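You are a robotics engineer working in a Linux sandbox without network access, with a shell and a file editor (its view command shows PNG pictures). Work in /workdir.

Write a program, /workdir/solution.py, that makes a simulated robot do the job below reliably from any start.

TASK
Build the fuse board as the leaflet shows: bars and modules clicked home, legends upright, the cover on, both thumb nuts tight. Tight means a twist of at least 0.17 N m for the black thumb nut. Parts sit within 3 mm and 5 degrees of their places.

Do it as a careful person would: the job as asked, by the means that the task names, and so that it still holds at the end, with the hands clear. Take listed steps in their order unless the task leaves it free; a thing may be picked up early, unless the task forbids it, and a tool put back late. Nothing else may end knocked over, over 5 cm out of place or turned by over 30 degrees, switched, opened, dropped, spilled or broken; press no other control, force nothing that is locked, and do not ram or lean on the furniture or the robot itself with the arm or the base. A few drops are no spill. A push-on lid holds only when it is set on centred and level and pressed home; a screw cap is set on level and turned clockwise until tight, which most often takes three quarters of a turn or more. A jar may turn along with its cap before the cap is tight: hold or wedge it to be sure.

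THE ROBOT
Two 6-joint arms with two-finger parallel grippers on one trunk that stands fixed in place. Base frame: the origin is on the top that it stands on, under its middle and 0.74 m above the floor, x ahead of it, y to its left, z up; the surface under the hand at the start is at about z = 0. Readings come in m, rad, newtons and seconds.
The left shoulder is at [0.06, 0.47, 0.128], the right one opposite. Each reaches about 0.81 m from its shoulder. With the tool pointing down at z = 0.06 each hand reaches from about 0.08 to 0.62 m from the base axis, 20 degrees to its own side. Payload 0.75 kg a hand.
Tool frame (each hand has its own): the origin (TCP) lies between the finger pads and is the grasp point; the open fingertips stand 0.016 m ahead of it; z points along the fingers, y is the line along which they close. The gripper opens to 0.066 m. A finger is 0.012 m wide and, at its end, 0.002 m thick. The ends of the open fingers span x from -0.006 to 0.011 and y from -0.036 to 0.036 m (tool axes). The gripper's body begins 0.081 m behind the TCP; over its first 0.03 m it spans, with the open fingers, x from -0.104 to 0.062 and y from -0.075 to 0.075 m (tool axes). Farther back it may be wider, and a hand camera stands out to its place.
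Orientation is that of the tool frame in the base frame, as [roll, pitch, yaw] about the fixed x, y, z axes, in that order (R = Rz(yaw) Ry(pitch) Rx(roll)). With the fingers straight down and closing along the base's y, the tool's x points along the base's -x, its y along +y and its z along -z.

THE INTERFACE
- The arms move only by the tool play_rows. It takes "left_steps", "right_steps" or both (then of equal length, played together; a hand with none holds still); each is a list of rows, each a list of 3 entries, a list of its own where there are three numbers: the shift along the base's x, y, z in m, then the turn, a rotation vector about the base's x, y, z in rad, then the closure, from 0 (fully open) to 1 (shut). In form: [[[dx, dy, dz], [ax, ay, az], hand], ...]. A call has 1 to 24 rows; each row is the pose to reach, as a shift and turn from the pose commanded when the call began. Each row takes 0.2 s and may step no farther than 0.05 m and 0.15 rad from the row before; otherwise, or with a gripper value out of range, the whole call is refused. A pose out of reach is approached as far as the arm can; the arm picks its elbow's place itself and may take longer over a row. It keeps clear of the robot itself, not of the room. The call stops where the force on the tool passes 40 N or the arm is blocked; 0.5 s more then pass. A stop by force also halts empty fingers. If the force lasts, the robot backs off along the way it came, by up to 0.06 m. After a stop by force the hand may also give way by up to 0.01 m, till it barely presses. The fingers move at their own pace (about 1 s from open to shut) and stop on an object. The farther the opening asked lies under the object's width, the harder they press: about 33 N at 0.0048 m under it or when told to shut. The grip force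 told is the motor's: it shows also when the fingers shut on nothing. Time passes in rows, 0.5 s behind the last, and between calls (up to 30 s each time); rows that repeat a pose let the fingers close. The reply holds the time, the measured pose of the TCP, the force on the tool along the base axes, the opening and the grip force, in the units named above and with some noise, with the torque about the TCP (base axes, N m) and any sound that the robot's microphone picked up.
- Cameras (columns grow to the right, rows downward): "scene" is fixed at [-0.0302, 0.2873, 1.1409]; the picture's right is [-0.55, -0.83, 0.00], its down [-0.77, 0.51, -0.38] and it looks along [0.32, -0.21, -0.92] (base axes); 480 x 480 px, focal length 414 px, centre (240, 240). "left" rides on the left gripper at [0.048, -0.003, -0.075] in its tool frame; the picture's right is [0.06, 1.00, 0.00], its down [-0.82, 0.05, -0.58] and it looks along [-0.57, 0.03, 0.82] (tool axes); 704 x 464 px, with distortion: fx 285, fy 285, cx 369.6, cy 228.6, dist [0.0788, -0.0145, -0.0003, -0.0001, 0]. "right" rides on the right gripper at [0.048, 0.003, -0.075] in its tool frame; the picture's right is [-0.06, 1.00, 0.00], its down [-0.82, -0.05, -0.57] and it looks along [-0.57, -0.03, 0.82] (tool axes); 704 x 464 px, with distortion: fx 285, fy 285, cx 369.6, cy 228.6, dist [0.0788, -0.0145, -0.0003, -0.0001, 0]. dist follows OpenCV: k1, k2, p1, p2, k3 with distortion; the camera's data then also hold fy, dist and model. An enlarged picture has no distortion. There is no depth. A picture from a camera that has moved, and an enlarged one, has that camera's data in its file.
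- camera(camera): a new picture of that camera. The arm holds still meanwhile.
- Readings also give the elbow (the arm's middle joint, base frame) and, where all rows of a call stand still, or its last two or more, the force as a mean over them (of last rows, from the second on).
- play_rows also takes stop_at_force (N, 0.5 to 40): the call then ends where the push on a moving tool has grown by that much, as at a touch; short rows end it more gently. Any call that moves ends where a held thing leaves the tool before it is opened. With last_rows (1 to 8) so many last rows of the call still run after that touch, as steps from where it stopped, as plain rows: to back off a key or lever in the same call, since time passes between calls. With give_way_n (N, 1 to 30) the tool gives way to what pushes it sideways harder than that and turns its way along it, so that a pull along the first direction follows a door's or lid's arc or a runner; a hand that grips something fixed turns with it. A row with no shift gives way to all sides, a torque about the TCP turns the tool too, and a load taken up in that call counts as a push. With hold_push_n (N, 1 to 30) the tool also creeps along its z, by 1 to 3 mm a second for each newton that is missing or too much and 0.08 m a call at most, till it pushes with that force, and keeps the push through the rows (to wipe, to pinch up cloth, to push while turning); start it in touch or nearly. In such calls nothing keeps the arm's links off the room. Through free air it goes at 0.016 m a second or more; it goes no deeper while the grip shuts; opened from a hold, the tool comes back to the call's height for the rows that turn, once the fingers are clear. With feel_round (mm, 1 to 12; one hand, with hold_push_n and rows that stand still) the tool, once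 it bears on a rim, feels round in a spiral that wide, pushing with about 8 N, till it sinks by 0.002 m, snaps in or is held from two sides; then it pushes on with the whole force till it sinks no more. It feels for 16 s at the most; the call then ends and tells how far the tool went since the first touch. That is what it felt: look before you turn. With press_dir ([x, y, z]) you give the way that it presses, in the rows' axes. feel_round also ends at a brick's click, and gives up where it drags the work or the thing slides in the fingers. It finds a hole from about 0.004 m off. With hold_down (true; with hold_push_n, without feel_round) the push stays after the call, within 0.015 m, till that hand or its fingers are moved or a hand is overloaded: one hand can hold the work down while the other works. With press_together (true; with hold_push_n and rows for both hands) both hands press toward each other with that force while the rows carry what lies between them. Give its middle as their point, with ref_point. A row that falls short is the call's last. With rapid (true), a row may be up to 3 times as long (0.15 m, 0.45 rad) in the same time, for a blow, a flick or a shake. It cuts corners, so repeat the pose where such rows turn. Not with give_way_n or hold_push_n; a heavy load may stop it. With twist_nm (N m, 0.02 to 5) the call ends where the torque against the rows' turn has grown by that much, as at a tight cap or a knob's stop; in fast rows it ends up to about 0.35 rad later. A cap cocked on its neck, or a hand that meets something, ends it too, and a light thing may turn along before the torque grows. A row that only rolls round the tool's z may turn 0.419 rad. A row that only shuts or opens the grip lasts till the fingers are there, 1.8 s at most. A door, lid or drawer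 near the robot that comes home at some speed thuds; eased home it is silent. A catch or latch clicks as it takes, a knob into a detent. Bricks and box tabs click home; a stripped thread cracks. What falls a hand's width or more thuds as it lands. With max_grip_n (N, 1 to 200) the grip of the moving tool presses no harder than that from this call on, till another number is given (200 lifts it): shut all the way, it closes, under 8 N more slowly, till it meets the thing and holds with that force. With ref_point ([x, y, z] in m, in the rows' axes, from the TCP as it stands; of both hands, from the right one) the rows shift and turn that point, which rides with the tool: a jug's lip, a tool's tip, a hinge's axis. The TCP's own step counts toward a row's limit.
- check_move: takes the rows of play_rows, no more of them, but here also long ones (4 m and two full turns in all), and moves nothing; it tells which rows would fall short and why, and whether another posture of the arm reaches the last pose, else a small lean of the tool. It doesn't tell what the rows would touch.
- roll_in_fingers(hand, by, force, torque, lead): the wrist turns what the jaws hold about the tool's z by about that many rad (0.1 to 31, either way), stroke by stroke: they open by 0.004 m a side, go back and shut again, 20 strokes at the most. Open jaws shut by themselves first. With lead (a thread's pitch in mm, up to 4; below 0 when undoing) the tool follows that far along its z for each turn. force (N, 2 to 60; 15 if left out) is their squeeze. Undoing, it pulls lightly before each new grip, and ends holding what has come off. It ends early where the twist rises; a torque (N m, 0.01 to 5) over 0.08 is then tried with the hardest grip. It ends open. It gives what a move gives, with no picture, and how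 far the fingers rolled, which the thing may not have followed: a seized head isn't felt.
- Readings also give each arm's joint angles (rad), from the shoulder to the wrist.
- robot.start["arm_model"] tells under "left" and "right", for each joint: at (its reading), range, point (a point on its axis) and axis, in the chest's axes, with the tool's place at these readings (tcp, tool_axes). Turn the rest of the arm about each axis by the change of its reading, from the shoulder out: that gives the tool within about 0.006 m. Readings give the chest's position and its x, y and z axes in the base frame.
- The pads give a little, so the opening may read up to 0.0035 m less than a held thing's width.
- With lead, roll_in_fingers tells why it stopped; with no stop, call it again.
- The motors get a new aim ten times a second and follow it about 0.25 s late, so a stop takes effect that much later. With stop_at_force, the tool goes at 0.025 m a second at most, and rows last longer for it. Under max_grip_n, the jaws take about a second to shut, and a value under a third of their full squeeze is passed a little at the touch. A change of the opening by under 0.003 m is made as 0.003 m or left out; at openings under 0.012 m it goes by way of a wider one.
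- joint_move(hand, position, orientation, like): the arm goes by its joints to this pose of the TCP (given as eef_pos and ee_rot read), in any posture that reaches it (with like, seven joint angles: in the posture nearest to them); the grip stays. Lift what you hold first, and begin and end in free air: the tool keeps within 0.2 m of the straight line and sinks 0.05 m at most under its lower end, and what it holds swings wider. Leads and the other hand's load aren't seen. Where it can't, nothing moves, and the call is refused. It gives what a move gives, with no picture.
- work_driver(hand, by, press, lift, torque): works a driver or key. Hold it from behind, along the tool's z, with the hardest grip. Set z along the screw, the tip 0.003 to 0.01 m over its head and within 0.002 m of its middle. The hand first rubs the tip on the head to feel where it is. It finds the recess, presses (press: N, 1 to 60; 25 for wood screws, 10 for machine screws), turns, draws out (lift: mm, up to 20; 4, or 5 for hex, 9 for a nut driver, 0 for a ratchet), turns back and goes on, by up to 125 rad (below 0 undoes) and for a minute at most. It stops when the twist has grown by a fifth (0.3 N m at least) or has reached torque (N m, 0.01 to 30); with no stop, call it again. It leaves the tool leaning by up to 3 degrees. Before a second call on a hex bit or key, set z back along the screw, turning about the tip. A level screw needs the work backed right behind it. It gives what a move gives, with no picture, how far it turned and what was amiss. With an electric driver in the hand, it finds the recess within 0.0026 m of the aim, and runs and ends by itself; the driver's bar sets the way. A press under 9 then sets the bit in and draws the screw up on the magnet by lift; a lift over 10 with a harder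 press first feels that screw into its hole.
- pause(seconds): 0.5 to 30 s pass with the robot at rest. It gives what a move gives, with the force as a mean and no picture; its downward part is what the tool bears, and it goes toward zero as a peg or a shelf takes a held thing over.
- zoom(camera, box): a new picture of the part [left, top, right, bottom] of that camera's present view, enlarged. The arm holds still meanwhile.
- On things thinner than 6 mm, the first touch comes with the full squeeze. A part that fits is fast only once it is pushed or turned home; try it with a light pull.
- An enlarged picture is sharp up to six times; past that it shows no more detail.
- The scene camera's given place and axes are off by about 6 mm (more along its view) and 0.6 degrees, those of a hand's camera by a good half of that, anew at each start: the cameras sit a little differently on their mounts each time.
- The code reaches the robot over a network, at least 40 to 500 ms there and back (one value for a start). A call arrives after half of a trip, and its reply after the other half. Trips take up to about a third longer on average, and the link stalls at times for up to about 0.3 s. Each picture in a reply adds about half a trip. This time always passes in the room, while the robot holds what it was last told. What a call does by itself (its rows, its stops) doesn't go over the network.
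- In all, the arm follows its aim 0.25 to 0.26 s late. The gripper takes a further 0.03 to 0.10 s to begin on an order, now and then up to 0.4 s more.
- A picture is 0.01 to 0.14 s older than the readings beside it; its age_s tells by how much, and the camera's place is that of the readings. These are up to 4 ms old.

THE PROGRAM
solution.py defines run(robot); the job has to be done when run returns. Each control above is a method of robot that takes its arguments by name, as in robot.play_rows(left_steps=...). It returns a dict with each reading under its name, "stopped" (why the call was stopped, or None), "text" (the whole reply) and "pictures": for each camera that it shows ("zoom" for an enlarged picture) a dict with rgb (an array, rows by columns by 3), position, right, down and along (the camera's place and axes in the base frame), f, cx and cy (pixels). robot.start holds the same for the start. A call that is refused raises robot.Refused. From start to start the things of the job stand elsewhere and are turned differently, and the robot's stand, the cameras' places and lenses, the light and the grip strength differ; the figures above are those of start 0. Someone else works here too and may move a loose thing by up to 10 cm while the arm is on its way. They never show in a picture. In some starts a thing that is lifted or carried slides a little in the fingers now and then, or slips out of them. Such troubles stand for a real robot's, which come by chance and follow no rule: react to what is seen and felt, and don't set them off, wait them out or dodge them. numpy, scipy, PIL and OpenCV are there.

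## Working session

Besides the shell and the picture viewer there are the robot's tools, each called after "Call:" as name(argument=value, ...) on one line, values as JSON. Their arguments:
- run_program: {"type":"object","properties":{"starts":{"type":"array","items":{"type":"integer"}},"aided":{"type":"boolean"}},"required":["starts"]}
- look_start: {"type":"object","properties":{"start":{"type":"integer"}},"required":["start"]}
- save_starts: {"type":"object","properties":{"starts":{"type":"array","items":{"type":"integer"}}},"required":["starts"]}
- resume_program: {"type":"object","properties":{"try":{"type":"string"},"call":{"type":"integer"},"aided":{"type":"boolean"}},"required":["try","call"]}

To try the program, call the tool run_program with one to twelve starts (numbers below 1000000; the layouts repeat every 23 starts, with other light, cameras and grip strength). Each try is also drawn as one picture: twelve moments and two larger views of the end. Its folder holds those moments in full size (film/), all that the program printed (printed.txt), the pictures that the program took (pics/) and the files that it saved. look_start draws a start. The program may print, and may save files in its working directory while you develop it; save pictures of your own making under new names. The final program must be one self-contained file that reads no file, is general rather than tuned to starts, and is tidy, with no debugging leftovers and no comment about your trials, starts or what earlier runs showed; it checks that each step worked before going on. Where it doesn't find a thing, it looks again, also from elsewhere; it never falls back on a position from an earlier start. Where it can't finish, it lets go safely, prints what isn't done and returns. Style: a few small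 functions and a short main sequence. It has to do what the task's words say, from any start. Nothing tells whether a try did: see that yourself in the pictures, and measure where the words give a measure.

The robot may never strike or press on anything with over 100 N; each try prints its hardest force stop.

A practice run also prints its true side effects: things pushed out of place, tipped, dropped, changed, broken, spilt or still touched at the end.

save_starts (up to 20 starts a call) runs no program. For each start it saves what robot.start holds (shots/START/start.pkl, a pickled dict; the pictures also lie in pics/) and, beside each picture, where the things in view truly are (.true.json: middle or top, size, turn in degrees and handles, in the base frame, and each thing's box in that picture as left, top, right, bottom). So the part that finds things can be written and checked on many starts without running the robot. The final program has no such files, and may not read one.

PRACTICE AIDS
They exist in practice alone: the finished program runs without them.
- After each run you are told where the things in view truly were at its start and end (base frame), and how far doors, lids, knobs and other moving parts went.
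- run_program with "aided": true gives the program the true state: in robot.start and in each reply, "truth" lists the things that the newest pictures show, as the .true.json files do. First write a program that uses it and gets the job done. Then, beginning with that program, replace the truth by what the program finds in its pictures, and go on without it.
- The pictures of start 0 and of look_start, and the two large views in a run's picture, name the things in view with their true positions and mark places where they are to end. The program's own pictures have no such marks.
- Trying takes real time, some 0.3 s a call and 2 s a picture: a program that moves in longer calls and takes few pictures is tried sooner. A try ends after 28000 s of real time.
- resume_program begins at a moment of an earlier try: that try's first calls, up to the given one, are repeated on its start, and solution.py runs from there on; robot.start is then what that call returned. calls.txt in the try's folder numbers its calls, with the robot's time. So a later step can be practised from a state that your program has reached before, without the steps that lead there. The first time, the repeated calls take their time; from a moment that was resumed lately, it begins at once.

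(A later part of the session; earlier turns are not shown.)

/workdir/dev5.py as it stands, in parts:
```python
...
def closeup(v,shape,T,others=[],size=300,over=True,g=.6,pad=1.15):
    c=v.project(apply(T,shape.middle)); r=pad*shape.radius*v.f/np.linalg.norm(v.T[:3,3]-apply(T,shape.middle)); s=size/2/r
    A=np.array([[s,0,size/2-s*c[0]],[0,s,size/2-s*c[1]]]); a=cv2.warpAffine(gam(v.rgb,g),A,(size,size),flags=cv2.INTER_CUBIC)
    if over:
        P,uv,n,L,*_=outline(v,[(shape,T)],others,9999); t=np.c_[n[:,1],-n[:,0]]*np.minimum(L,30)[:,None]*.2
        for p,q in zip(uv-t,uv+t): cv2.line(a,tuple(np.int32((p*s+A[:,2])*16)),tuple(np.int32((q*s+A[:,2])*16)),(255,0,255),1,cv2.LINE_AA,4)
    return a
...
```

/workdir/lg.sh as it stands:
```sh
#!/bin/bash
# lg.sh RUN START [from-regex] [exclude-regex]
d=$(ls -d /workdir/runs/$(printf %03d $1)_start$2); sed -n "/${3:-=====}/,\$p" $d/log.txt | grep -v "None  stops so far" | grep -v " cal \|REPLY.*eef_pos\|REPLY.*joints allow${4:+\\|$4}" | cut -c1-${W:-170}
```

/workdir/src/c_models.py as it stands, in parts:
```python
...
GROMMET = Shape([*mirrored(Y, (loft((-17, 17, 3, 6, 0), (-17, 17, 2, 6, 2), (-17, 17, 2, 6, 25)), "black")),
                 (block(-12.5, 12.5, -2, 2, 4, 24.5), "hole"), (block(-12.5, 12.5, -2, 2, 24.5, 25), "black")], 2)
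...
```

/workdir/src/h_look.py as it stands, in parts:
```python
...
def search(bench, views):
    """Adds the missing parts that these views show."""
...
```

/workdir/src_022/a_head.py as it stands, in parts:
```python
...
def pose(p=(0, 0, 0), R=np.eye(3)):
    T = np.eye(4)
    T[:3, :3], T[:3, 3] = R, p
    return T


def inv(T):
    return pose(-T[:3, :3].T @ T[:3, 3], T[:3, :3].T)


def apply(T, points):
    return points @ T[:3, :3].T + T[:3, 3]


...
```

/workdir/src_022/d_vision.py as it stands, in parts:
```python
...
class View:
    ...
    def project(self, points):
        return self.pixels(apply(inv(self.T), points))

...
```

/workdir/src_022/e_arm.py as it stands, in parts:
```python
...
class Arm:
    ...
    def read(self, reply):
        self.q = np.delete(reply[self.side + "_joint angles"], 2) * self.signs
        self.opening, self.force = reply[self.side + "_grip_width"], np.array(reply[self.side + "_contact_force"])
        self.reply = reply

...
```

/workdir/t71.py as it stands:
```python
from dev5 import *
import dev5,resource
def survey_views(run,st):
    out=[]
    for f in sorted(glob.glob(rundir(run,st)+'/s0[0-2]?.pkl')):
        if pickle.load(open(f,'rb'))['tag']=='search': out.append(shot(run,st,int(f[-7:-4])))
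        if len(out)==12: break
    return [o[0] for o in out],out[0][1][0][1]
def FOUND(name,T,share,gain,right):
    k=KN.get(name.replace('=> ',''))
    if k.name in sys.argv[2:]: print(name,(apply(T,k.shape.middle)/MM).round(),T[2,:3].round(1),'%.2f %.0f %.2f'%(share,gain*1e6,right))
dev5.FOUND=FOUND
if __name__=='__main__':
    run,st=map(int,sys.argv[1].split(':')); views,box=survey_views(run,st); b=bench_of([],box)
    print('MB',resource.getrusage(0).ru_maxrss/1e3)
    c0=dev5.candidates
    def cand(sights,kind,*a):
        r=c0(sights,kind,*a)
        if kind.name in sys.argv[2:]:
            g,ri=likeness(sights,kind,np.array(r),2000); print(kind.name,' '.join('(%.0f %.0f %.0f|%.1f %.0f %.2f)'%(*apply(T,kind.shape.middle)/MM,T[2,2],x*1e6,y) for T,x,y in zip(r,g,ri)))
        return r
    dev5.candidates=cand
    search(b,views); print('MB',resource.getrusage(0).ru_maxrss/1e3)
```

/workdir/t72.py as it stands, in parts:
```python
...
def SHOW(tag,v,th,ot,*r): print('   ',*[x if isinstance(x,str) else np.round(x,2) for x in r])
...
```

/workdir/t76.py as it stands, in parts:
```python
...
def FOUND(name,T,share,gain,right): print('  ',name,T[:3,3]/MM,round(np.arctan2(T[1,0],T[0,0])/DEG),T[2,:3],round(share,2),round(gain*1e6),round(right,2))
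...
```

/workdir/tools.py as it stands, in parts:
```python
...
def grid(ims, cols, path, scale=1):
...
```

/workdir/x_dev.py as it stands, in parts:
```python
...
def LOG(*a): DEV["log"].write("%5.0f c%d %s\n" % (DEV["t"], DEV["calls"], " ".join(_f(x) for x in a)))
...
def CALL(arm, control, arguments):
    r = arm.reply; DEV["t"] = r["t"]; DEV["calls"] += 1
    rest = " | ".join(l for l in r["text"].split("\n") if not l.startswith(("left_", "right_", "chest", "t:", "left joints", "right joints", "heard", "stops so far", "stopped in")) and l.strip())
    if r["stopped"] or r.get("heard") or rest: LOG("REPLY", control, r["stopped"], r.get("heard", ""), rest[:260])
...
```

```bash
cd /workdir && export OMP_NUM_THREADS=1; python t71.py 21:35 grommet | cut -c1-400 | tail -32; cat > t80.py <<'E'
from t71 import *
views,box=survey_views(21,35); out=[]
for p in ([.151,.431,.01],[.484,.505,.006]):
    T=pose(p)@pose(-GROMMET.middle)
    vs=[v for v in views if (v.project(np.array(p))>0).all() and (v.project(np.array(p))<[700,460]).all() and apply(inv(v.T),np.array(p))[2]>0][-5:]
    out+=[closeup(v,GROMMET,T,size=240,over=False,pad=3) for v in vs]+[np.zeros((240,240,3),np.uint8)]*(5-len(vs))
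grid(out,5,'v/a.png')
E
python t80.py
```

```text
MB 171.968
grommet (489 513 6|0.0 392 0.78) (489 511 14|-0.1 360 0.76) (493 516 6|0.0 269 0.70) (499 241 22|1.0 197 0.76) (482 433 22|1.0 171 0.79) (496 514 6|0.0 292 0.73) (484 504 25|1.0 202 0.68) (388 -309 22|1.0 127 0.64) (491 516 6|-0.0 266 0.69) (502 236 22|1.0 104 0.65) (410 -308 21|1.0 98 0.57) (485 431 22|1.0 99 0.69) (482 503 21|1.0 177 0.68) (492 518 7|0.0 194 0.65) (534 296 20|1.0 58 0.40) (387 -
grommet [490. 511.   8.] [-0.  1.  0.] 0.37 392 0.78
grommet [490. 511.  10.] [ 0.   1.  -0.1] 0.42 360 0.76
grommet [488. 509.  14.] [ 0.1 -0.2  1. ] 0.25 318 0.82
grommet [490. 512.   8.] [ 0.   1.  -0.1] 0.44 292 0.73
grommet [486. 513.   6.] [-0.  1.  0.] 0.32 269 0.70
grommet [488. 510.   7.] [-0.1  1.  -0. ] 0.30 266 0.69
grommet [499. 241.  22.] [0. 0. 1.] 0.47 197 0.76
grommet [491. 513.   5.] [-0.1  1.   0. ] 0.22 194 0.65
grommet [484. 505.  25.] [-0.3 -0.1  1. ] 0.18 202 0.68
grommet [482. 503.  20.] [-0.1 -0.   1. ] 0.16 177 0.68
grommet [481. 432.  26.] [-0. -0.  1.] 0.52 171 0.79
=> grommet [490. 511.  10.] [ 0.   1.  -0.1] 0.42 403 0.79
=> grommet [499. 241.  22.] [0. 0. 1.] 0.47 199 0.76
=> grommet [481. 432.  26.] [-0. -0.  1.] 0.52 163 0.76
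grommet [533. 298.  21.] [ 0.2 -0.2  1. ] 0.39 71 0.42
grommet [533. 296.  20.] [-0.1  0.1  1. ] 0.27 58 0.40
=> grommet [533. 298.  21.] [ 0.2 -0.2  1. ] 0.39 74 0.40
MB 471.748
```

View /workdir/v/a.png

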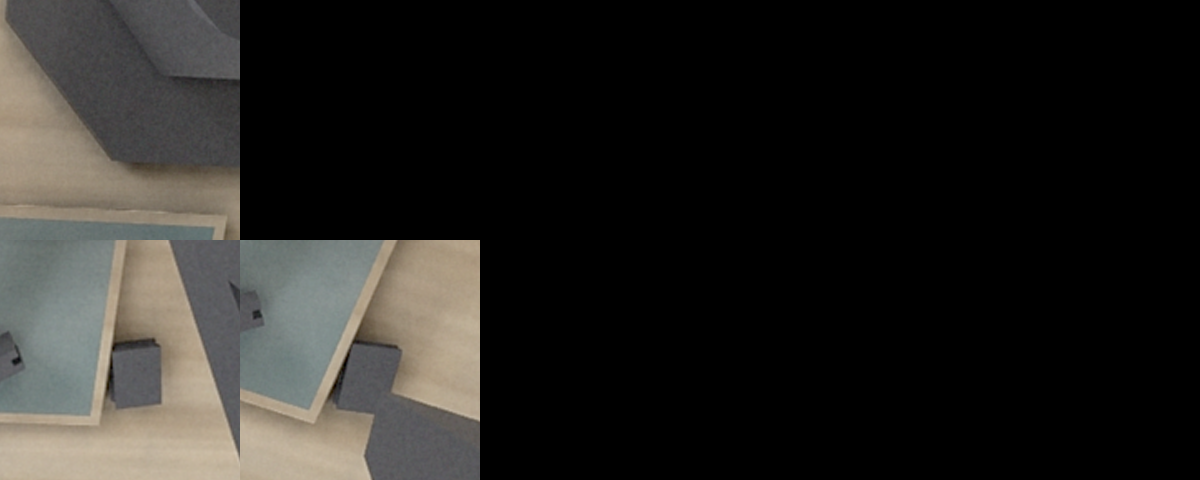

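```bash
cd /workdir && grep -h -A1 "roll_in_fingers" runs/022_start{33,43,44,49}/log.txt | cut -c1-420 | head -40; grep -n "roll" runs/022_start44/calls.txt | cut -c1-300 | head; ls runs/022_start44 | grep -v "^s[0-9t]"; cat runs/022_start44/printed.txt | tail -5
```

```text
 1398 c563 REPLY roll_in_fingers None  fingers rolled: 8.901 | strokes: 7
 1398 c563 rolled [-2.4 0.34 28.7] 2.7 0.07
--
 1475 c572 REPLY roll_in_fingers None  fingers rolled: 9.948 | strokes: 8
 1475 c572 rolled [-1.8 0.79 22.7] 1.7 0.04
--
 1558 c581 REPLY roll_in_fingers None  fingers rolled: 8.901 | strokes: 7
 1558 c581 rolled [-1.5 -1.2 22.0] 2.5 0.07
--
 1641 c590 REPLY roll_in_fingers None  fingers rolled: 7.854 | strokes: 7
 1641 c590 rolled [-1.6 1.2 20.9] 1.6 0.07
--
 1701 c599 REPLY roll_in_fingers the twist at the wrist rose to the torque asked for  fingers rolled: 3.281 | strokes: 5 | stopped: the twist at the wrist rose to the torque asked for
 1701 c599 rolled [0.75 0.45 15.5] 1.3 0.07
--
 1815 c623 REPLY roll_in_fingers None  fingers rolled: 7.4 | strokes: 9
 1815 c623 rolled [3.4 1.9 25.3] 2.2 0.04
--
 1896 c633 REPLY roll_in_fingers None  fingers rolled: 15.184 | strokes: 6
 1896 c633 rolled [-1.2 3.2 17.1] 1.1 0.06
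--
 1974 c642 REPLY roll_in_fingers None  fingers rolled: 15.184 | strokes: 6
 1974 c642 rolled [-0.84 3.7 21.1] 0.73 0.06
--
 2014 c651 REPLY roll_in_fingers the twist at the wrist rose to the torque asked for  fingers rolled: 1.379 | strokes: 2 | stopped: the twist at the wrist rose to the torque asked for
 2014 c651 rolled [-2.2 0.33 18.2] 1.0 0.06
--
 1207 c565 REPLY roll_in_fingers None  fingers rolled: 11.519 | strokes: 5
 1207 c565 rolled [-3.0 0.38 30.2] 1.0 0.07
--
 1286 c573 REPLY roll_in_fingers None  fingers rolled: 11.519 | strokes: 5
 1286 c573 rolled [0.42 1.1 23.3] 0.93 0.07
--
 1359 c581 REPLY roll_in_fingers None  fingers rolled: 11.519 | strokes: 5
 1359 c581 rolled [-2.5 1.0 21.5] 0.74 0.07
--
 1423 c589 REPLY roll_in_fingers the twist at the wrist rose to the torque asked for  fingers rolled: 3.368 | strokes: 5 | stopped: the twist at the wrist rose to the torque asked for
 1423 c589 rolled [5.2 -3.9 22.6] 0.82 0.07
--
 1534 c614 REPLY roll_in_fingers None  fingers rolled: 15.184 | strokes: 6
634:634 1244.2 s roll_in_fingers
645:645 1337.0 s roll_in_fingers
656:656 1417.0 s roll_in_fingers
666:666 1455.2 s roll_in_fingers
696:696 1575.9 s roll_in_fingers
706:706 1654.7 s roll_in_fingers
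717:717 1705.4 s roll_in_fingers
calls.txt
film
film.png
log.txt
moves.pkl
pics
printed.txt
solution.py
++++++++++++++++++++ 3903
```

View /workdir/runs/022_start44/film.png

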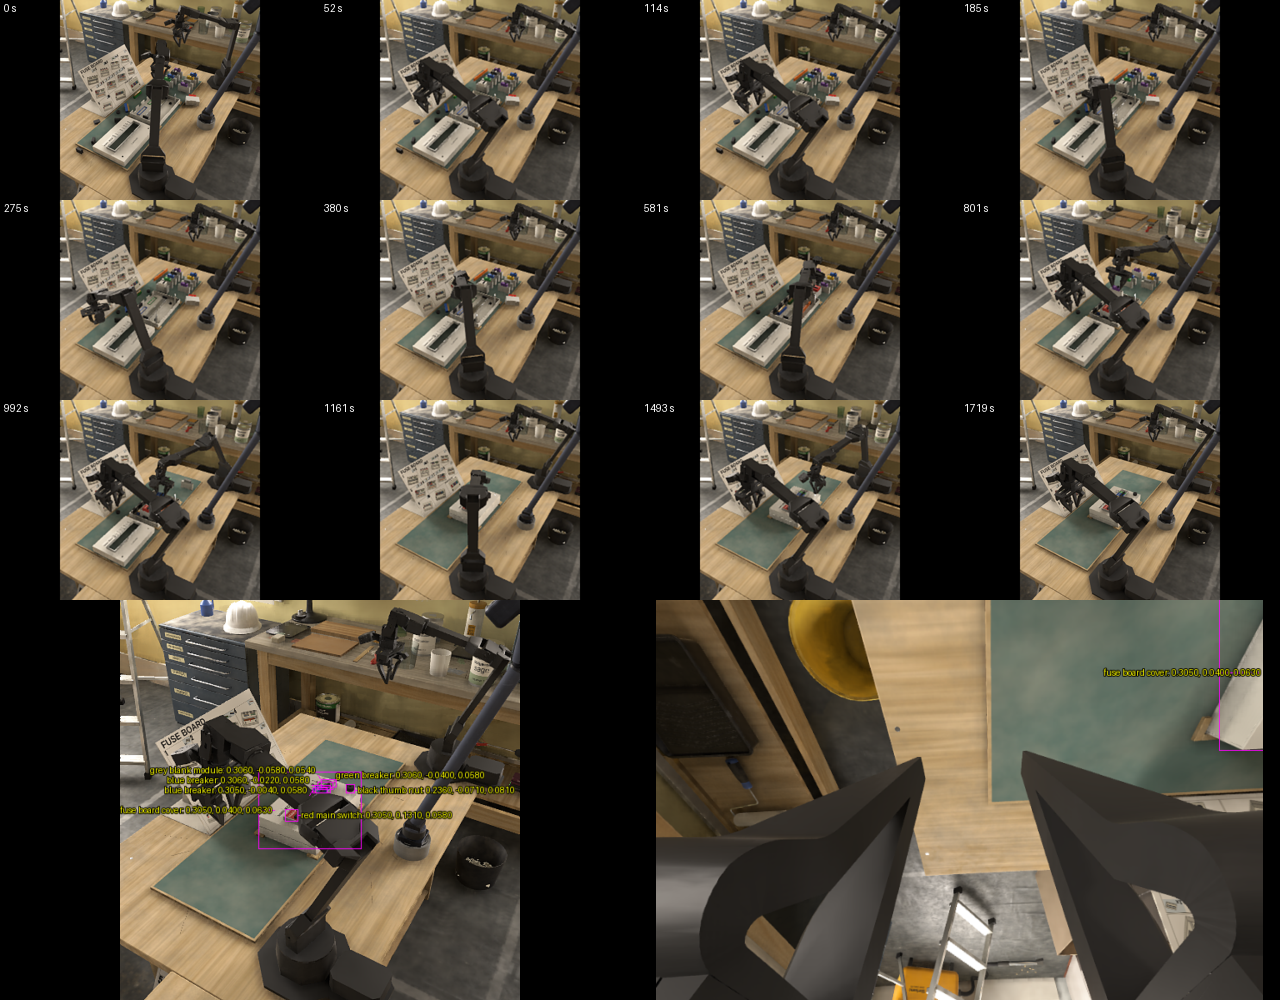

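```bash
cd /workdir && cat > t81.py <<'E'
import glob,re,sys
for f in sorted(glob.glob(f'runs/{sys.argv[1]}_*/log.txt')):
    out=[];cur=[]
    for l in open(f):
        if '=====' in l and cur: out.append(cur); cur=[]
        m=re.search(r'fingers rolled: (\S+)',l)
        if m: cur.append((float(m.group(1)),'twist' in l))
        if ' left [' in l and cur: last=l.split('left')[1].strip(); cur[-1]=cur[-1][:2]+(last.strip('[]').split()[2],)
    if cur: out.append(cur)
    print(f[5:-8],' || '.join('%.1f: '%sum(c[0] for c in cur)+' '.join('%.0f%s(%s)'%(c[0],'T'*c[1],c[2] if len(c)>2 else '') for c in cur) for cur in out))
E
python t81.py "02[12]"
```

```text
021_start30 38.0: 9(3.3) 6(2.8) 15(0.43) 8T(-0.97) || 38.5: 9(3.5) 16(1.3) 14T(-0.58)
021_start31 38.7: 18(3.3) 18(-0.56) 3T(-0.45) || 38.3: 10(3.2) 15(1.0) 13T(-1.3)
021_start32 38.1: 9(4.1) 9(2.9) 12(0.77) 8T(-0.94) || 38.8: 16(2.9) 16(0.36) 8T(-0.90)
021_start33 38.0: 15(2.9) 12(1.0) 3(0.46) 8T(-0.79) || 38.4: 9(4.5) 12(2.5) 16(-0.84) 1T(-1.2)
021_start34 
021_start35 39.4: 15(2.5) 6(1.2) 12(-0.35) 6T(-1.0) || 38.9: 10(2.9) 16(0.70) 6(-0.27) 7T(-1.3)
021_start36 40.4: 15(3.3) 15(1.2) 10T(0.13) || 38.3: 10(2.4) 19(-0.88) 9T(-2.2)
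021_start37 39.8: 6(4.6) 6(3.5) 6(2.5) 6(0.87) 3(-0.02) 3(-0.56) 6(-0.62) 4T(-2.2) 2(-1.9) 0T(-2.2) || 38.2: 10(3.7) 16(1.4) 12T(-0.03)
021_start38 38.6: 12(2.7) 15(0.98) 11T(-0.83) || 38.3: 15(3.5) 9(2.3) 14T(-0.05)
021_start39 37.7: 15(3.6) 18(0.44) 4T(-0.48) || 39.4: 15(2.1) 10(0.54) 11(-1.1) 3T(-1.2)
021_start40 38.0: 15(4.4) 11(2.4) 12T(0.60) || 38.6: 15(3.0) 12(0.92) 11T(-0.99)
021_start41 38.7: 15(1.8) 15(-0.32) 8T(-1.7) || 38.5: 12(2.7) 15(0.21) 11(-0.89) 1T(-1.1)
022_start32 38.6: 15(2.4) 12(0.50) 12(-1.0) 1T(-1.6) || 39.5: 10(4.0) 12(2.1) 10(0.68) 8T(-0.40)
022_start33 38.9: 9(4.5) 10(2.3) 9(1.2) 8(0.01) 3T(-0.53) || 39.1: 7(3.8) 15(1.7) 15(-1.1) 1T(-1.4)
022_start42 
022_start43 37.9: 12(4.3) 12(2.8) 12(0.37) 3T(0.23) || 37.9: 15(3.2) 10(1.7) 6(0.90) 7T(-0.35)
022_start44 37.7: 9(3.4) 12(2.2) 15(-0.59) 2T(-0.70) || 38.3: 19(3.3) 16(0.69) 4T(0.44)
022_start45 
022_start49 38.1: 15(3.5) 15(1.0) 9T(-1.2) || 38.1: 19(3.1) 13(1.4) 7T(0.24)
022_start51 37.9: 12(3.4) 15(0.75) 11T(-0.92) || 38.0: 9(3.2) 16(0.43) 9(-1.4) 3T(-1.5)
022_start57 38.1: 18(3.1) 18(0.24) 1T(-0.13) || 38.4: 9(3.7) 12(2.2) 16(-0.57) 1T(-0.07)
022_start58 39.4: 18(2.2) 15(-0.22) 4(0.46) 3T(-0.49) || 39.0: 12(2.2) 16(0.05) 11(-0.97) 0T(-1.0)
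```

```bash
cd /workdir && cat > t82.py <<'E'
import glob,re,sys
for f in sorted(glob.glob(f'runs/{sys.argv[1]}_*/log.txt')):
    L=open(f).read().split('\n'); name=None
    for i,l in enumerate(L):
        m=re.search(r' pick (.*) (left|right) ',l)
        if m: name=m.group(1); p=i
        if 'SETBACK' in l and 'left the tool' in l:
            nxt=next((x for x in L[i:i+40] if '=> '+name in x),'')
            prev=[re.sub(r'^ *\d+ c\d+ (#\d+ )?','',x).split(' [')[0][:12] for x in L[p:i] if ' cal ' not in x and 'REPLY' not in x][-2:]
            print(f[5:-8],name,prev,re.search(r'row \d+',l).group(0),nxt.split(name)[-1][:45])
E
python t82.py "0[12]?"; ls runs | wc -l
```

```text
013_start10 busbar ['at grasp', 'width 5.0 6.'] row 5  [510.3 -307.9 6.3] [-0.01 -0.00 1.00] 0.40 1
019_start2 black breaker ['at grasp', 'width 44.2 4'] row 5  [377.1 -311.4 6.9] [-0.01 -0.01 1.00] 0.48 8
019_start20 blue neutral bar ['at grasp', 'width 12.9 1'] row 1  [484.7 114.4 8.9] [-0.00 -0.01 1.00] 0.49 61
019_start20 blue neutral bar ['at grasp', 'width 12.9 1'] row 5  [483.1 120.7 9.9] [-0.00 0.01 1.00] 0.41 313
019_start20 green earth bar ['width 22.9 2', 'hand over'] row 1  [434.6 8.5 18.3] [-0.02 0.99 -0.15] 0.34 958
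019_start20 white trip switch ['at grasp', 'width 44.4 4'] row 5  [273.3 -151.5 8.7] [-0.00 0.00 1.00] 0.60 20
021_start31 purple breaker ['at grasp', 'width 44.2 4'] row 5  [242.9 -272.2 9.5] [0.01 0.00 1.00] 0.55 939
021_start31 green breaker ['at grasp', 'width 44.2 4'] row 5  [381.4 -275.0 20.1] [1.00 -0.02 -0.00] 0.49 
021_start31 green breaker ['at grasp', 'width 44.2 4'] row 5  [305.3 -201.8 8.9] [0.00 -0.00 1.00] 0.58 79
021_start33 red main switch ['at grasp', 'width 44.5 4'] row 1  [279.4 -148.0 9.1] [-0.01 -0.00 1.00] 0.55 1
021_start33 purple breaker ['at grasp', 'width 44.3 4'] row 5  [121.0 46.4 0.19] [-0.00 0.00 1.00] 0.48 577
021_start35 green breaker ['at grasp', 'width 44.0 4'] row 5  [384.4 -219.3 8.4] [0.00 -0.00 1.00] 0.59 75
021_start35 cover ['above', 'SETBACK the '] row 6  [315.8 54.0 62.3] [-0.16 0.08 0.98] 0.42 140
021_start35 cover ['load cover 0', 'load cover 0'] row 4  [318.6 50.8 55.9] [-0.13 0.08 0.99] 0.27 131
021_start35 cover ['load cover 0', 'load cover 0'] row 4  [321.1 48.8 62.7] [-0.18 0.06 0.98] 0.37 135
021_start38 grey blank ['width 43.9 4', 'set down'] row 4  [166.0 -279.3 16.5] [0.99 -0.13 -0.05] 0.34 
021_start40 cover ['at grasp', 'width 52.2 5'] row 5  [306.6 300.6 9.2] [-0.00 -0.00 1.00] 0.55 28
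022_start33 white trip switch ['at grasp', 'width 44.5 4'] row 5  [447.4 -14.6 8.8] [0.01 -0.01 1.00] 0.60 208
022_start43 purple breaker ['at grasp', 'width 44.3 4'] row 1  [256.1 -228.2 18.4] [-1.00 -0.00 -0.01] 0.41
022_start57 yellow breaker ['at grasp', 'width 44.2 4'] row 5  [241.6 -324.3 7.8] [0.00 0.01 1.00] 0.46 938
022_start57 grey blank ['width 43.9 4', 'set down'] row 21  [239.8 -130.3 17.7] [1.00 0.01 -0.00] 0.59 3
74
```

```bash
cd /workdir && cat > final.sh <<'E'
#!/bin/bash
# builds the final program: all sources without the development lines
cd /workdir; cat src/[a-y]_*.py | grep -v '^ *\(LOG\|SHOW\|FOUND\|CALL\)(' > ${1:-solution.py}; python -c "import ast;ast.parse(open('${1:-solution.py}').read())" && wc -l ${1:-solution.py}
E
chmod +x final.sh; ./final.sh /tmp/f.py; awk 'length>120' /tmp/f.py | wc -l; awk 'length>130' /tmp/f.py | wc -l; python -m pyflakes /tmp/f.py 2>&1 | head; python -m black --version; python -m pycodestyle --version; grep -n "\bU\b" /tmp/f.py
```

```text
1882 /tmp/f.py
56
10
python3.13: No module named pyflakes
python3.13: No module named black
python3.13: No module named pycodestyle
```

```bash
cd /workdir && for f in src/[a-y]_*.py; do grep -v '^ *\(LOG\|SHOW\|FOUND\|CALL\)(' $f | awk -v f=$(basename $f) 'length>120{print f": "$0}'; done
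```

```text
b_shape.py:                brass=(-.72, .58, .18), tin=(-.5, .13, .03), grey=(-.42, -.05, 0), hole=(-1.9, -.04, 0), screw=(-.97, -.02, 0),
b_shape.py:             return map(np.concatenate, zip(*(self.cast(origin, some) for some in np.array_split(rays, len(rays) // 1000))))
c_models.py:     walls = mirrored(Y, (loft((-41.5, 41.5, 7.5, 10.5, 4), (-41.5, 41.5, 7.5, 10.5, 7.5), (-41.5, 41.5, 9, 10.5, 9)), colour))
c_models.py:     walls += mirrored(X, (loft((38.5, 41.5, -10.5, 10.5, 4), (38.5, 41.5, -10.5, 10.5, 7.5), (40, 41.5, -10.5, 10.5, 9)), colour))
c_models.py:     clip = jaws + [(loft((90.6, 94.6, -6.6, 6.6, 4), (90.6, 94.6, -6.6, 6.6, 14.5), (92.1, 94.6, -6.6, 6.6, 16)), "black")]
c_models.py:             *mirrored(Y, (block(112.6, 146.5, 95.9, 106.5, 0, 7), "wood"), (block(135.9, 146.5, 72.6, 95.9, 0, 7), "wood"))]
c_models.py:                           (piece(3 * grow, (-24, 26, 4, 27, -40), (-28, 30, 5, 30, -54), (-22, 22, 5, 30, -80)), "black")))
c_models.py:                                                  block(20, 70, -19, 19, -104, -64), block(-112, -45, -32, 32, -150, -86),
c_models.py: NUT = Shape([(disc(0, 0, 12.6, 4, 16), "black"), (disc(0, 0, 8, 0, 4), "black"), (disc(0, 0, 3.3, 16, 16.2), "hole")], 2)
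c_models.py:     pinches = [(Y, 45, lattice(aside, [0], [57.5, 60, 62.5])), (X, 18 * ways - .5, [(0, 0, 55), *lattice([0], [-28, 0, 28], [35])])]
c_models.py:                 [(Y, 14, lattice(along, [0], [13, 15])), (Z, 24, lattice(along, [-4, -2, 2, 4], [12]))], entry=5, play=1.8, folds=2)
c_models.py: COVER_KIND = Kind("cover", COVER, "white", UPRIGHT, [(0, 0, 30)], [(Y, 52, lattice([0, -15, 15], [0], [42.5]))], entry=16)
c_models.py:               [(Y, 12, lattice([0], [0], [15, 12.5, 19])), (X, 34, lattice([0], [0, -2.5, 2.5, -4.5, 4.5], [12.5, 17]))],
c_models.py:               [(Y, 6, lattice([0, -20, 20], [0], [14])), (Z, 24, lattice([-9, 9, -27, 27, -45, 45], [-3, 0, 4.5], [12]))], entry=12),
d_vision.py:         near, pull = (gaussian_filter1d(a, 2 * blur, axis=1, mode="constant") * 5 * blur for a in (peaks, peaks * offsets))
d_vision.py:     """Moves frame T, and the things with it, onto the views' edges. Gives its pose, covariance and the share matched."""
e_arm.py: ARM_ERRORS = np.r_[[.035] * 6, .002, .002, [2 * MM] * 3, [.5 * DEG] * 3, .03, .03, .004, .06, [.6 * MM] * 3, [.15 * DEG] * 3]
e_arm.py:     return np.array([0, shoulder, elbow, .7 * np.cos(dip) * s4 * s5, .7 * (np.sin(dip) * s5 - np.cos(dip) * c4 * c5), 0])
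e_arm.py:             self.call("play_rows", **{self.side + "_steps": [[s[:3].tolist(), s[3:].tolist(), self.closure] for s in steps]})
f_bench.py:     """How much farther than need be the hand keeps from the robot's body, both truly and by the robot's own reckoning."""
f_bench.py:     return min(clearance(hand(T, opening) + load(arm, T), trunk(arm), .025), clearance(hand(arm.told(q), opening), reckoned, .025)) - .007
f_bench.py:     """Stops of a free way from start to goal, grown from both ends: wide of everything, and high up except near the ends."""
g_find.py:         """How much each pixel hints at the middle of an unknown patch of the kind's colour; wide patches count for less."""
g_find.py:         eye, shown = self.view.T[:3, 3], self.on_bench & (self.match[:, PAINT[colour]] > self.match[:, :3].max(1).clip(.1))
g_find.py:         return [eye + (some / some[:, 2:]).mean(0) * (height - eye[2]) for some in rays if len(some) * self.pixel ** 2 > 1e-4]
g_find.py:     eyes, rays = np.array([(sights[k].view.T[:3, 3], sights[k].rays[pixel]) for k, pixel in zip(*pixels)]).transpose(1, 0, 2)
g_find.py:     poses[:, :3, :3] = Rotation.from_rotvec(rng.uniform(0, 2 * np.pi, (count, 1)) * Z).as_matrix() @ rng.choice(rests, count)
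g_find.py:         poses = grounded(np.vstack([kept, jostled(np.repeat(kept, 1200 // most - 1, axis=0), shape, size, rng)]), shape, heights)
g_find.py:     return (1 - .4 * np.arccos(abs(up).max(-1).clip(0, 1))) * np.where((up @ np.array(kind.rests)[:, 2].T).max(-1) > .7, 1, .7)
g_find.py:     """The box's pose in a view and the share of its edges matched; its blue and its green socket give the first guess."""
g_find.py:     for blue, green in itertools.product(*(sight.patches(colour, MAT_TOP + SOCKET[2] * MM) for colour in ("blue", "green"))):
h_look.py:     uv = np.array([[150, 0], [590, 0]]) if points is None else arm.eye.pixels(apply(inv(arm.tool() @ arm.mount), points))
h_look.py:     view = View(arm.robot.zoom(camera=arm.side, box=np.r_[middle - half, middle + half].astype(int).tolist())["pictures"]["zoom"])
h_look.py:         R = rot(np.cross(Z, back) / np.sinc(np.arccos(back[2]) / np.pi)) @ rot(Z * roll * DEG) @ rot(Y * np.pi) @ SIGHT_LINE.T
h_look.py:             views.append(look_from(bench, arm, np.array([x, y * np.sign(arm.shoulder[1, 3]), .02]), .36, slant, (-15, 0, 15)))
i_plan.py:             way = [tool, tool @ pose(-.012 * Z), low, moved(low, gap(low, high) / 3), high, shifted(tool, .015 * Z), shifted(tool, .04 * Z)]
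i_plan.py:         costs = [grasp.cost + lean(T @ grasp.G) + strain(arm, T @ grasp.G) + later(arm, grasp) for arm, grasp in options]
i_plan.py:         return sorted(((1.5 * lean(grasp.G) + strain(arm, T @ grasp.G) if steep else np.inf, T) for T in poses), key=first)
i_plan.py:         return all(passable(arm, way, opening, self.things, MM, slack) for opening in (grasp.width - .003, release_opening(grasp.width)))
i_plan.py:         return next(([T] for cost, T in self.targets(arm, grasp) if cost < np.inf and self.clear_way(arm, grasp, T)), [])
i_plan.py:             if all(passable(pick.arm, [T @ pick.grasp.G @ pose(-back * Z) for back in (0, .07)], pick.opening, self.things, .015)
i_plan.py:         room = sum(cv2.distanceTransform(np.uint8(abs(heights - level) < 2 * MM), cv2.DIST_L2, 5) for level in (0, MAT_TOP))
i_plan.py:         merit = room.clip(0, max(.05, self.shape.radius)) - .08 * np.linalg.norm(spots - (self.part.T + self.seat)[:3, 3] / 2, axis=1)
i_plan.py:         """Poses on the bench, in one of these rests, at which the arm can leave the part that it holds by this grasp."""
i_plan.py:                     and clearance([(self.shape, T)], self.floors) > -MM and clearance([(self.shape, T)], self.obstacles) > .008):
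i_plan.py:         """The move that takes the part from pose T and leaves it in one of these rests, where onward finds a next move."""
i_plan.py:         for cost, arm, T in sorted(((lean(T) + strain(arm, T), arm, T) for arm in self.bench.arms for T in poses), key=first):
i_plan.py:             behind = (shifted(T, -normalised(way) * back) for back in np.arange(.008, self.shape.radius + .03, .003) if cost < np.inf)
i_plan.py:             if T is not None and passable(arm, [T, shifted(T, way / 2), shifted(T, way), *hovers(T, 0)], 0, self.things, MM):
i_plan.py:                 room = clearance(after, self.obstacles + robot, .04) - .2 * np.linalg.norm(T[:2, 3] + way[:2] - [.3, .03])
i_plan.py:                 options.append((.05 * self.bench.whim * self.bench.rng.random() - room - any(self.picks(shifted(T, way))), way))
j_work.py:             other = min(bench.loose(part) or [part], key=lambda p: clearance([(p.kind.shape, p.T)], [(kind.shape, seat)], .3))
j_work.py:     arm.follow([arm.joints(moved(T, np.r_[r * MM * np.cos(4 * r), r * MM * np.sin(4 * r), 0, 0, 0, r * twist * np.sin(1.6 * r)]) @ arm.grip)
j_work.py:         tight = "twist" in str(arm.call("roll_in_fingers", hand=arm.side, by=31, force=20, torque=.3, lead=1.0)["stopped"])
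j_work.py:         return [part for part in bench.parts if part.kind is kind and (abs(part.T - seat)[:3, 3] < [.005, .005, .009]).all()]
j_work.py:     board, nuts = copy.copy(bench), sorted((part for part in bench.loose() if part.kind is NUT_KIND), key=lambda part: -part.T[1, 3])
```

```bash
cd /workdir && W=150 ./lg.sh 21 37 "===== 18" "above\|force\|width\|at grasp\|REPLY" | sed -n 28,62p; grep -h " left \[" runs/02[12]_*/log.txt | python -c "
import sys,re,numpy as np
a=np.array([[float(x) for x in re.search(r'\[(.*)\]',l).group(1).split()] for l in sys.stdin])
d=np.linalg.norm(a[:,:2],axis=1); print(len(d),np.sort(d)[-25:].round(1),np.percentile(d,[50,90]))"
```

```text
 1687 c568 rolled [-3.2 -2.7 15.0] 2.3 0.07
 1701 c575 #166 part thumb nut 0.63 0.93 [-0.02 -0.08 -0.06 -0.09 0.79 -1.2]
 1701 c575 left [1.3 -0.17 -0.62]
 1768 c577 rolled [-1.2 -5.0 16.4] 2.2 0.07
 1773 c581 SETBACK the thumb nut does not get tight
 1780 c585 #167 part thumb nut 0.60 0.95 [-1.4 -0.32 -1.5 -0.04 0.44 8.4]
 1780 c585 left [-0.10 -0.49 -2.2]
 1806 c587 rolled [16.6 -7.7 18.7] 1.00 0.06
 1817 c593 #168 part thumb nut 0.58 0.94 [-0.06 0.18 0.29 -0.01 0.20 0.84]
 1817 c593 left [-0.14 -0.31 -1.9]
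 1832 c595 rolled [0.47 1.3 17.4] 0.65 0.04
 1840 c601 #169 part thumb nut 0.57 0.95 [-0.08 -0.05 -0.33 0.25 0.08 -0.16]
 1840 c601 left [-0.21 -0.39 -2.2]
 1840 c601 ===== 19 thumb nut 3960
 1840 c601 pick thumb nut right 0.00 [-4.0 0.00 10.0] [0.00 -0.00 -1.0] 0.04
 1848 c603 #170 part thumb nut 0.65 0.89 [-2.0 -0.17 1.8 0.50 -0.07 0.22]
 1852 c605 #171 part thumb nut 0.64 0.89 [0.15 -0.87 0.22 0.22 -0.11 -0.49]
 1862 c610 #172 load thumb nut 0.67 [-1.9 -0.27 -2.5 0.20 -0.67 -0.35]
 1865 c611 #173 load thumb nut 0.65 [-0.01 0.01 0.05 -0.03 0.09 -0.32]
 1868 c613 peck [0.59 1.5 -6.4] [1.5 -0.24 -6.4 0.09 -0.19 -0.15] [0.90 2.3 10.0]
 1876 c618 #174 part thumb nut 0.61 0.93 [0.33 0.49 0.73 -0.23 0.41 0.77]
 1876 c618 left [0.38 0.52 5.7]
 1946 c620 rolled [-0.63 -2.7 25.2] 0.13 0.06
 1959 c627 #175 part thumb nut 0.54 0.93 [0.08 0.31 -2.0 0.13 0.03 7.2]
 1959 c627 left [0.47 0.82 3.7]
 2032 c629 rolled [0.73 -2.4 23.0] 0.28 0.07
 2045 c636 #176 part thumb nut 0.51 0.95 [-0.07 -0.23 -2.3 -0.48 -0.03 8.7]
 2045 c636 left [0.39 0.66 1.4]
 2137 c638 rolled [1.7 -0.91 27.1] 0.15 0.07
 2148 c644 #177 part thumb nut 0.56 0.93 [-0.01 -0.25 -1.4 -0.28 -0.01 -3.1]
 2148 c644 left [0.38 0.45 -0.03]
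407 [ 3.   3.1  3.1  3.4  3.4  3.5  3.5  3.9  3.9  7.8  8.3  9.7 10.6 15.1
 15.1 20.  40.  40.  40.  40.  40.  40.  40.  40.  40. ] [0.62289646 2.12786545]
```

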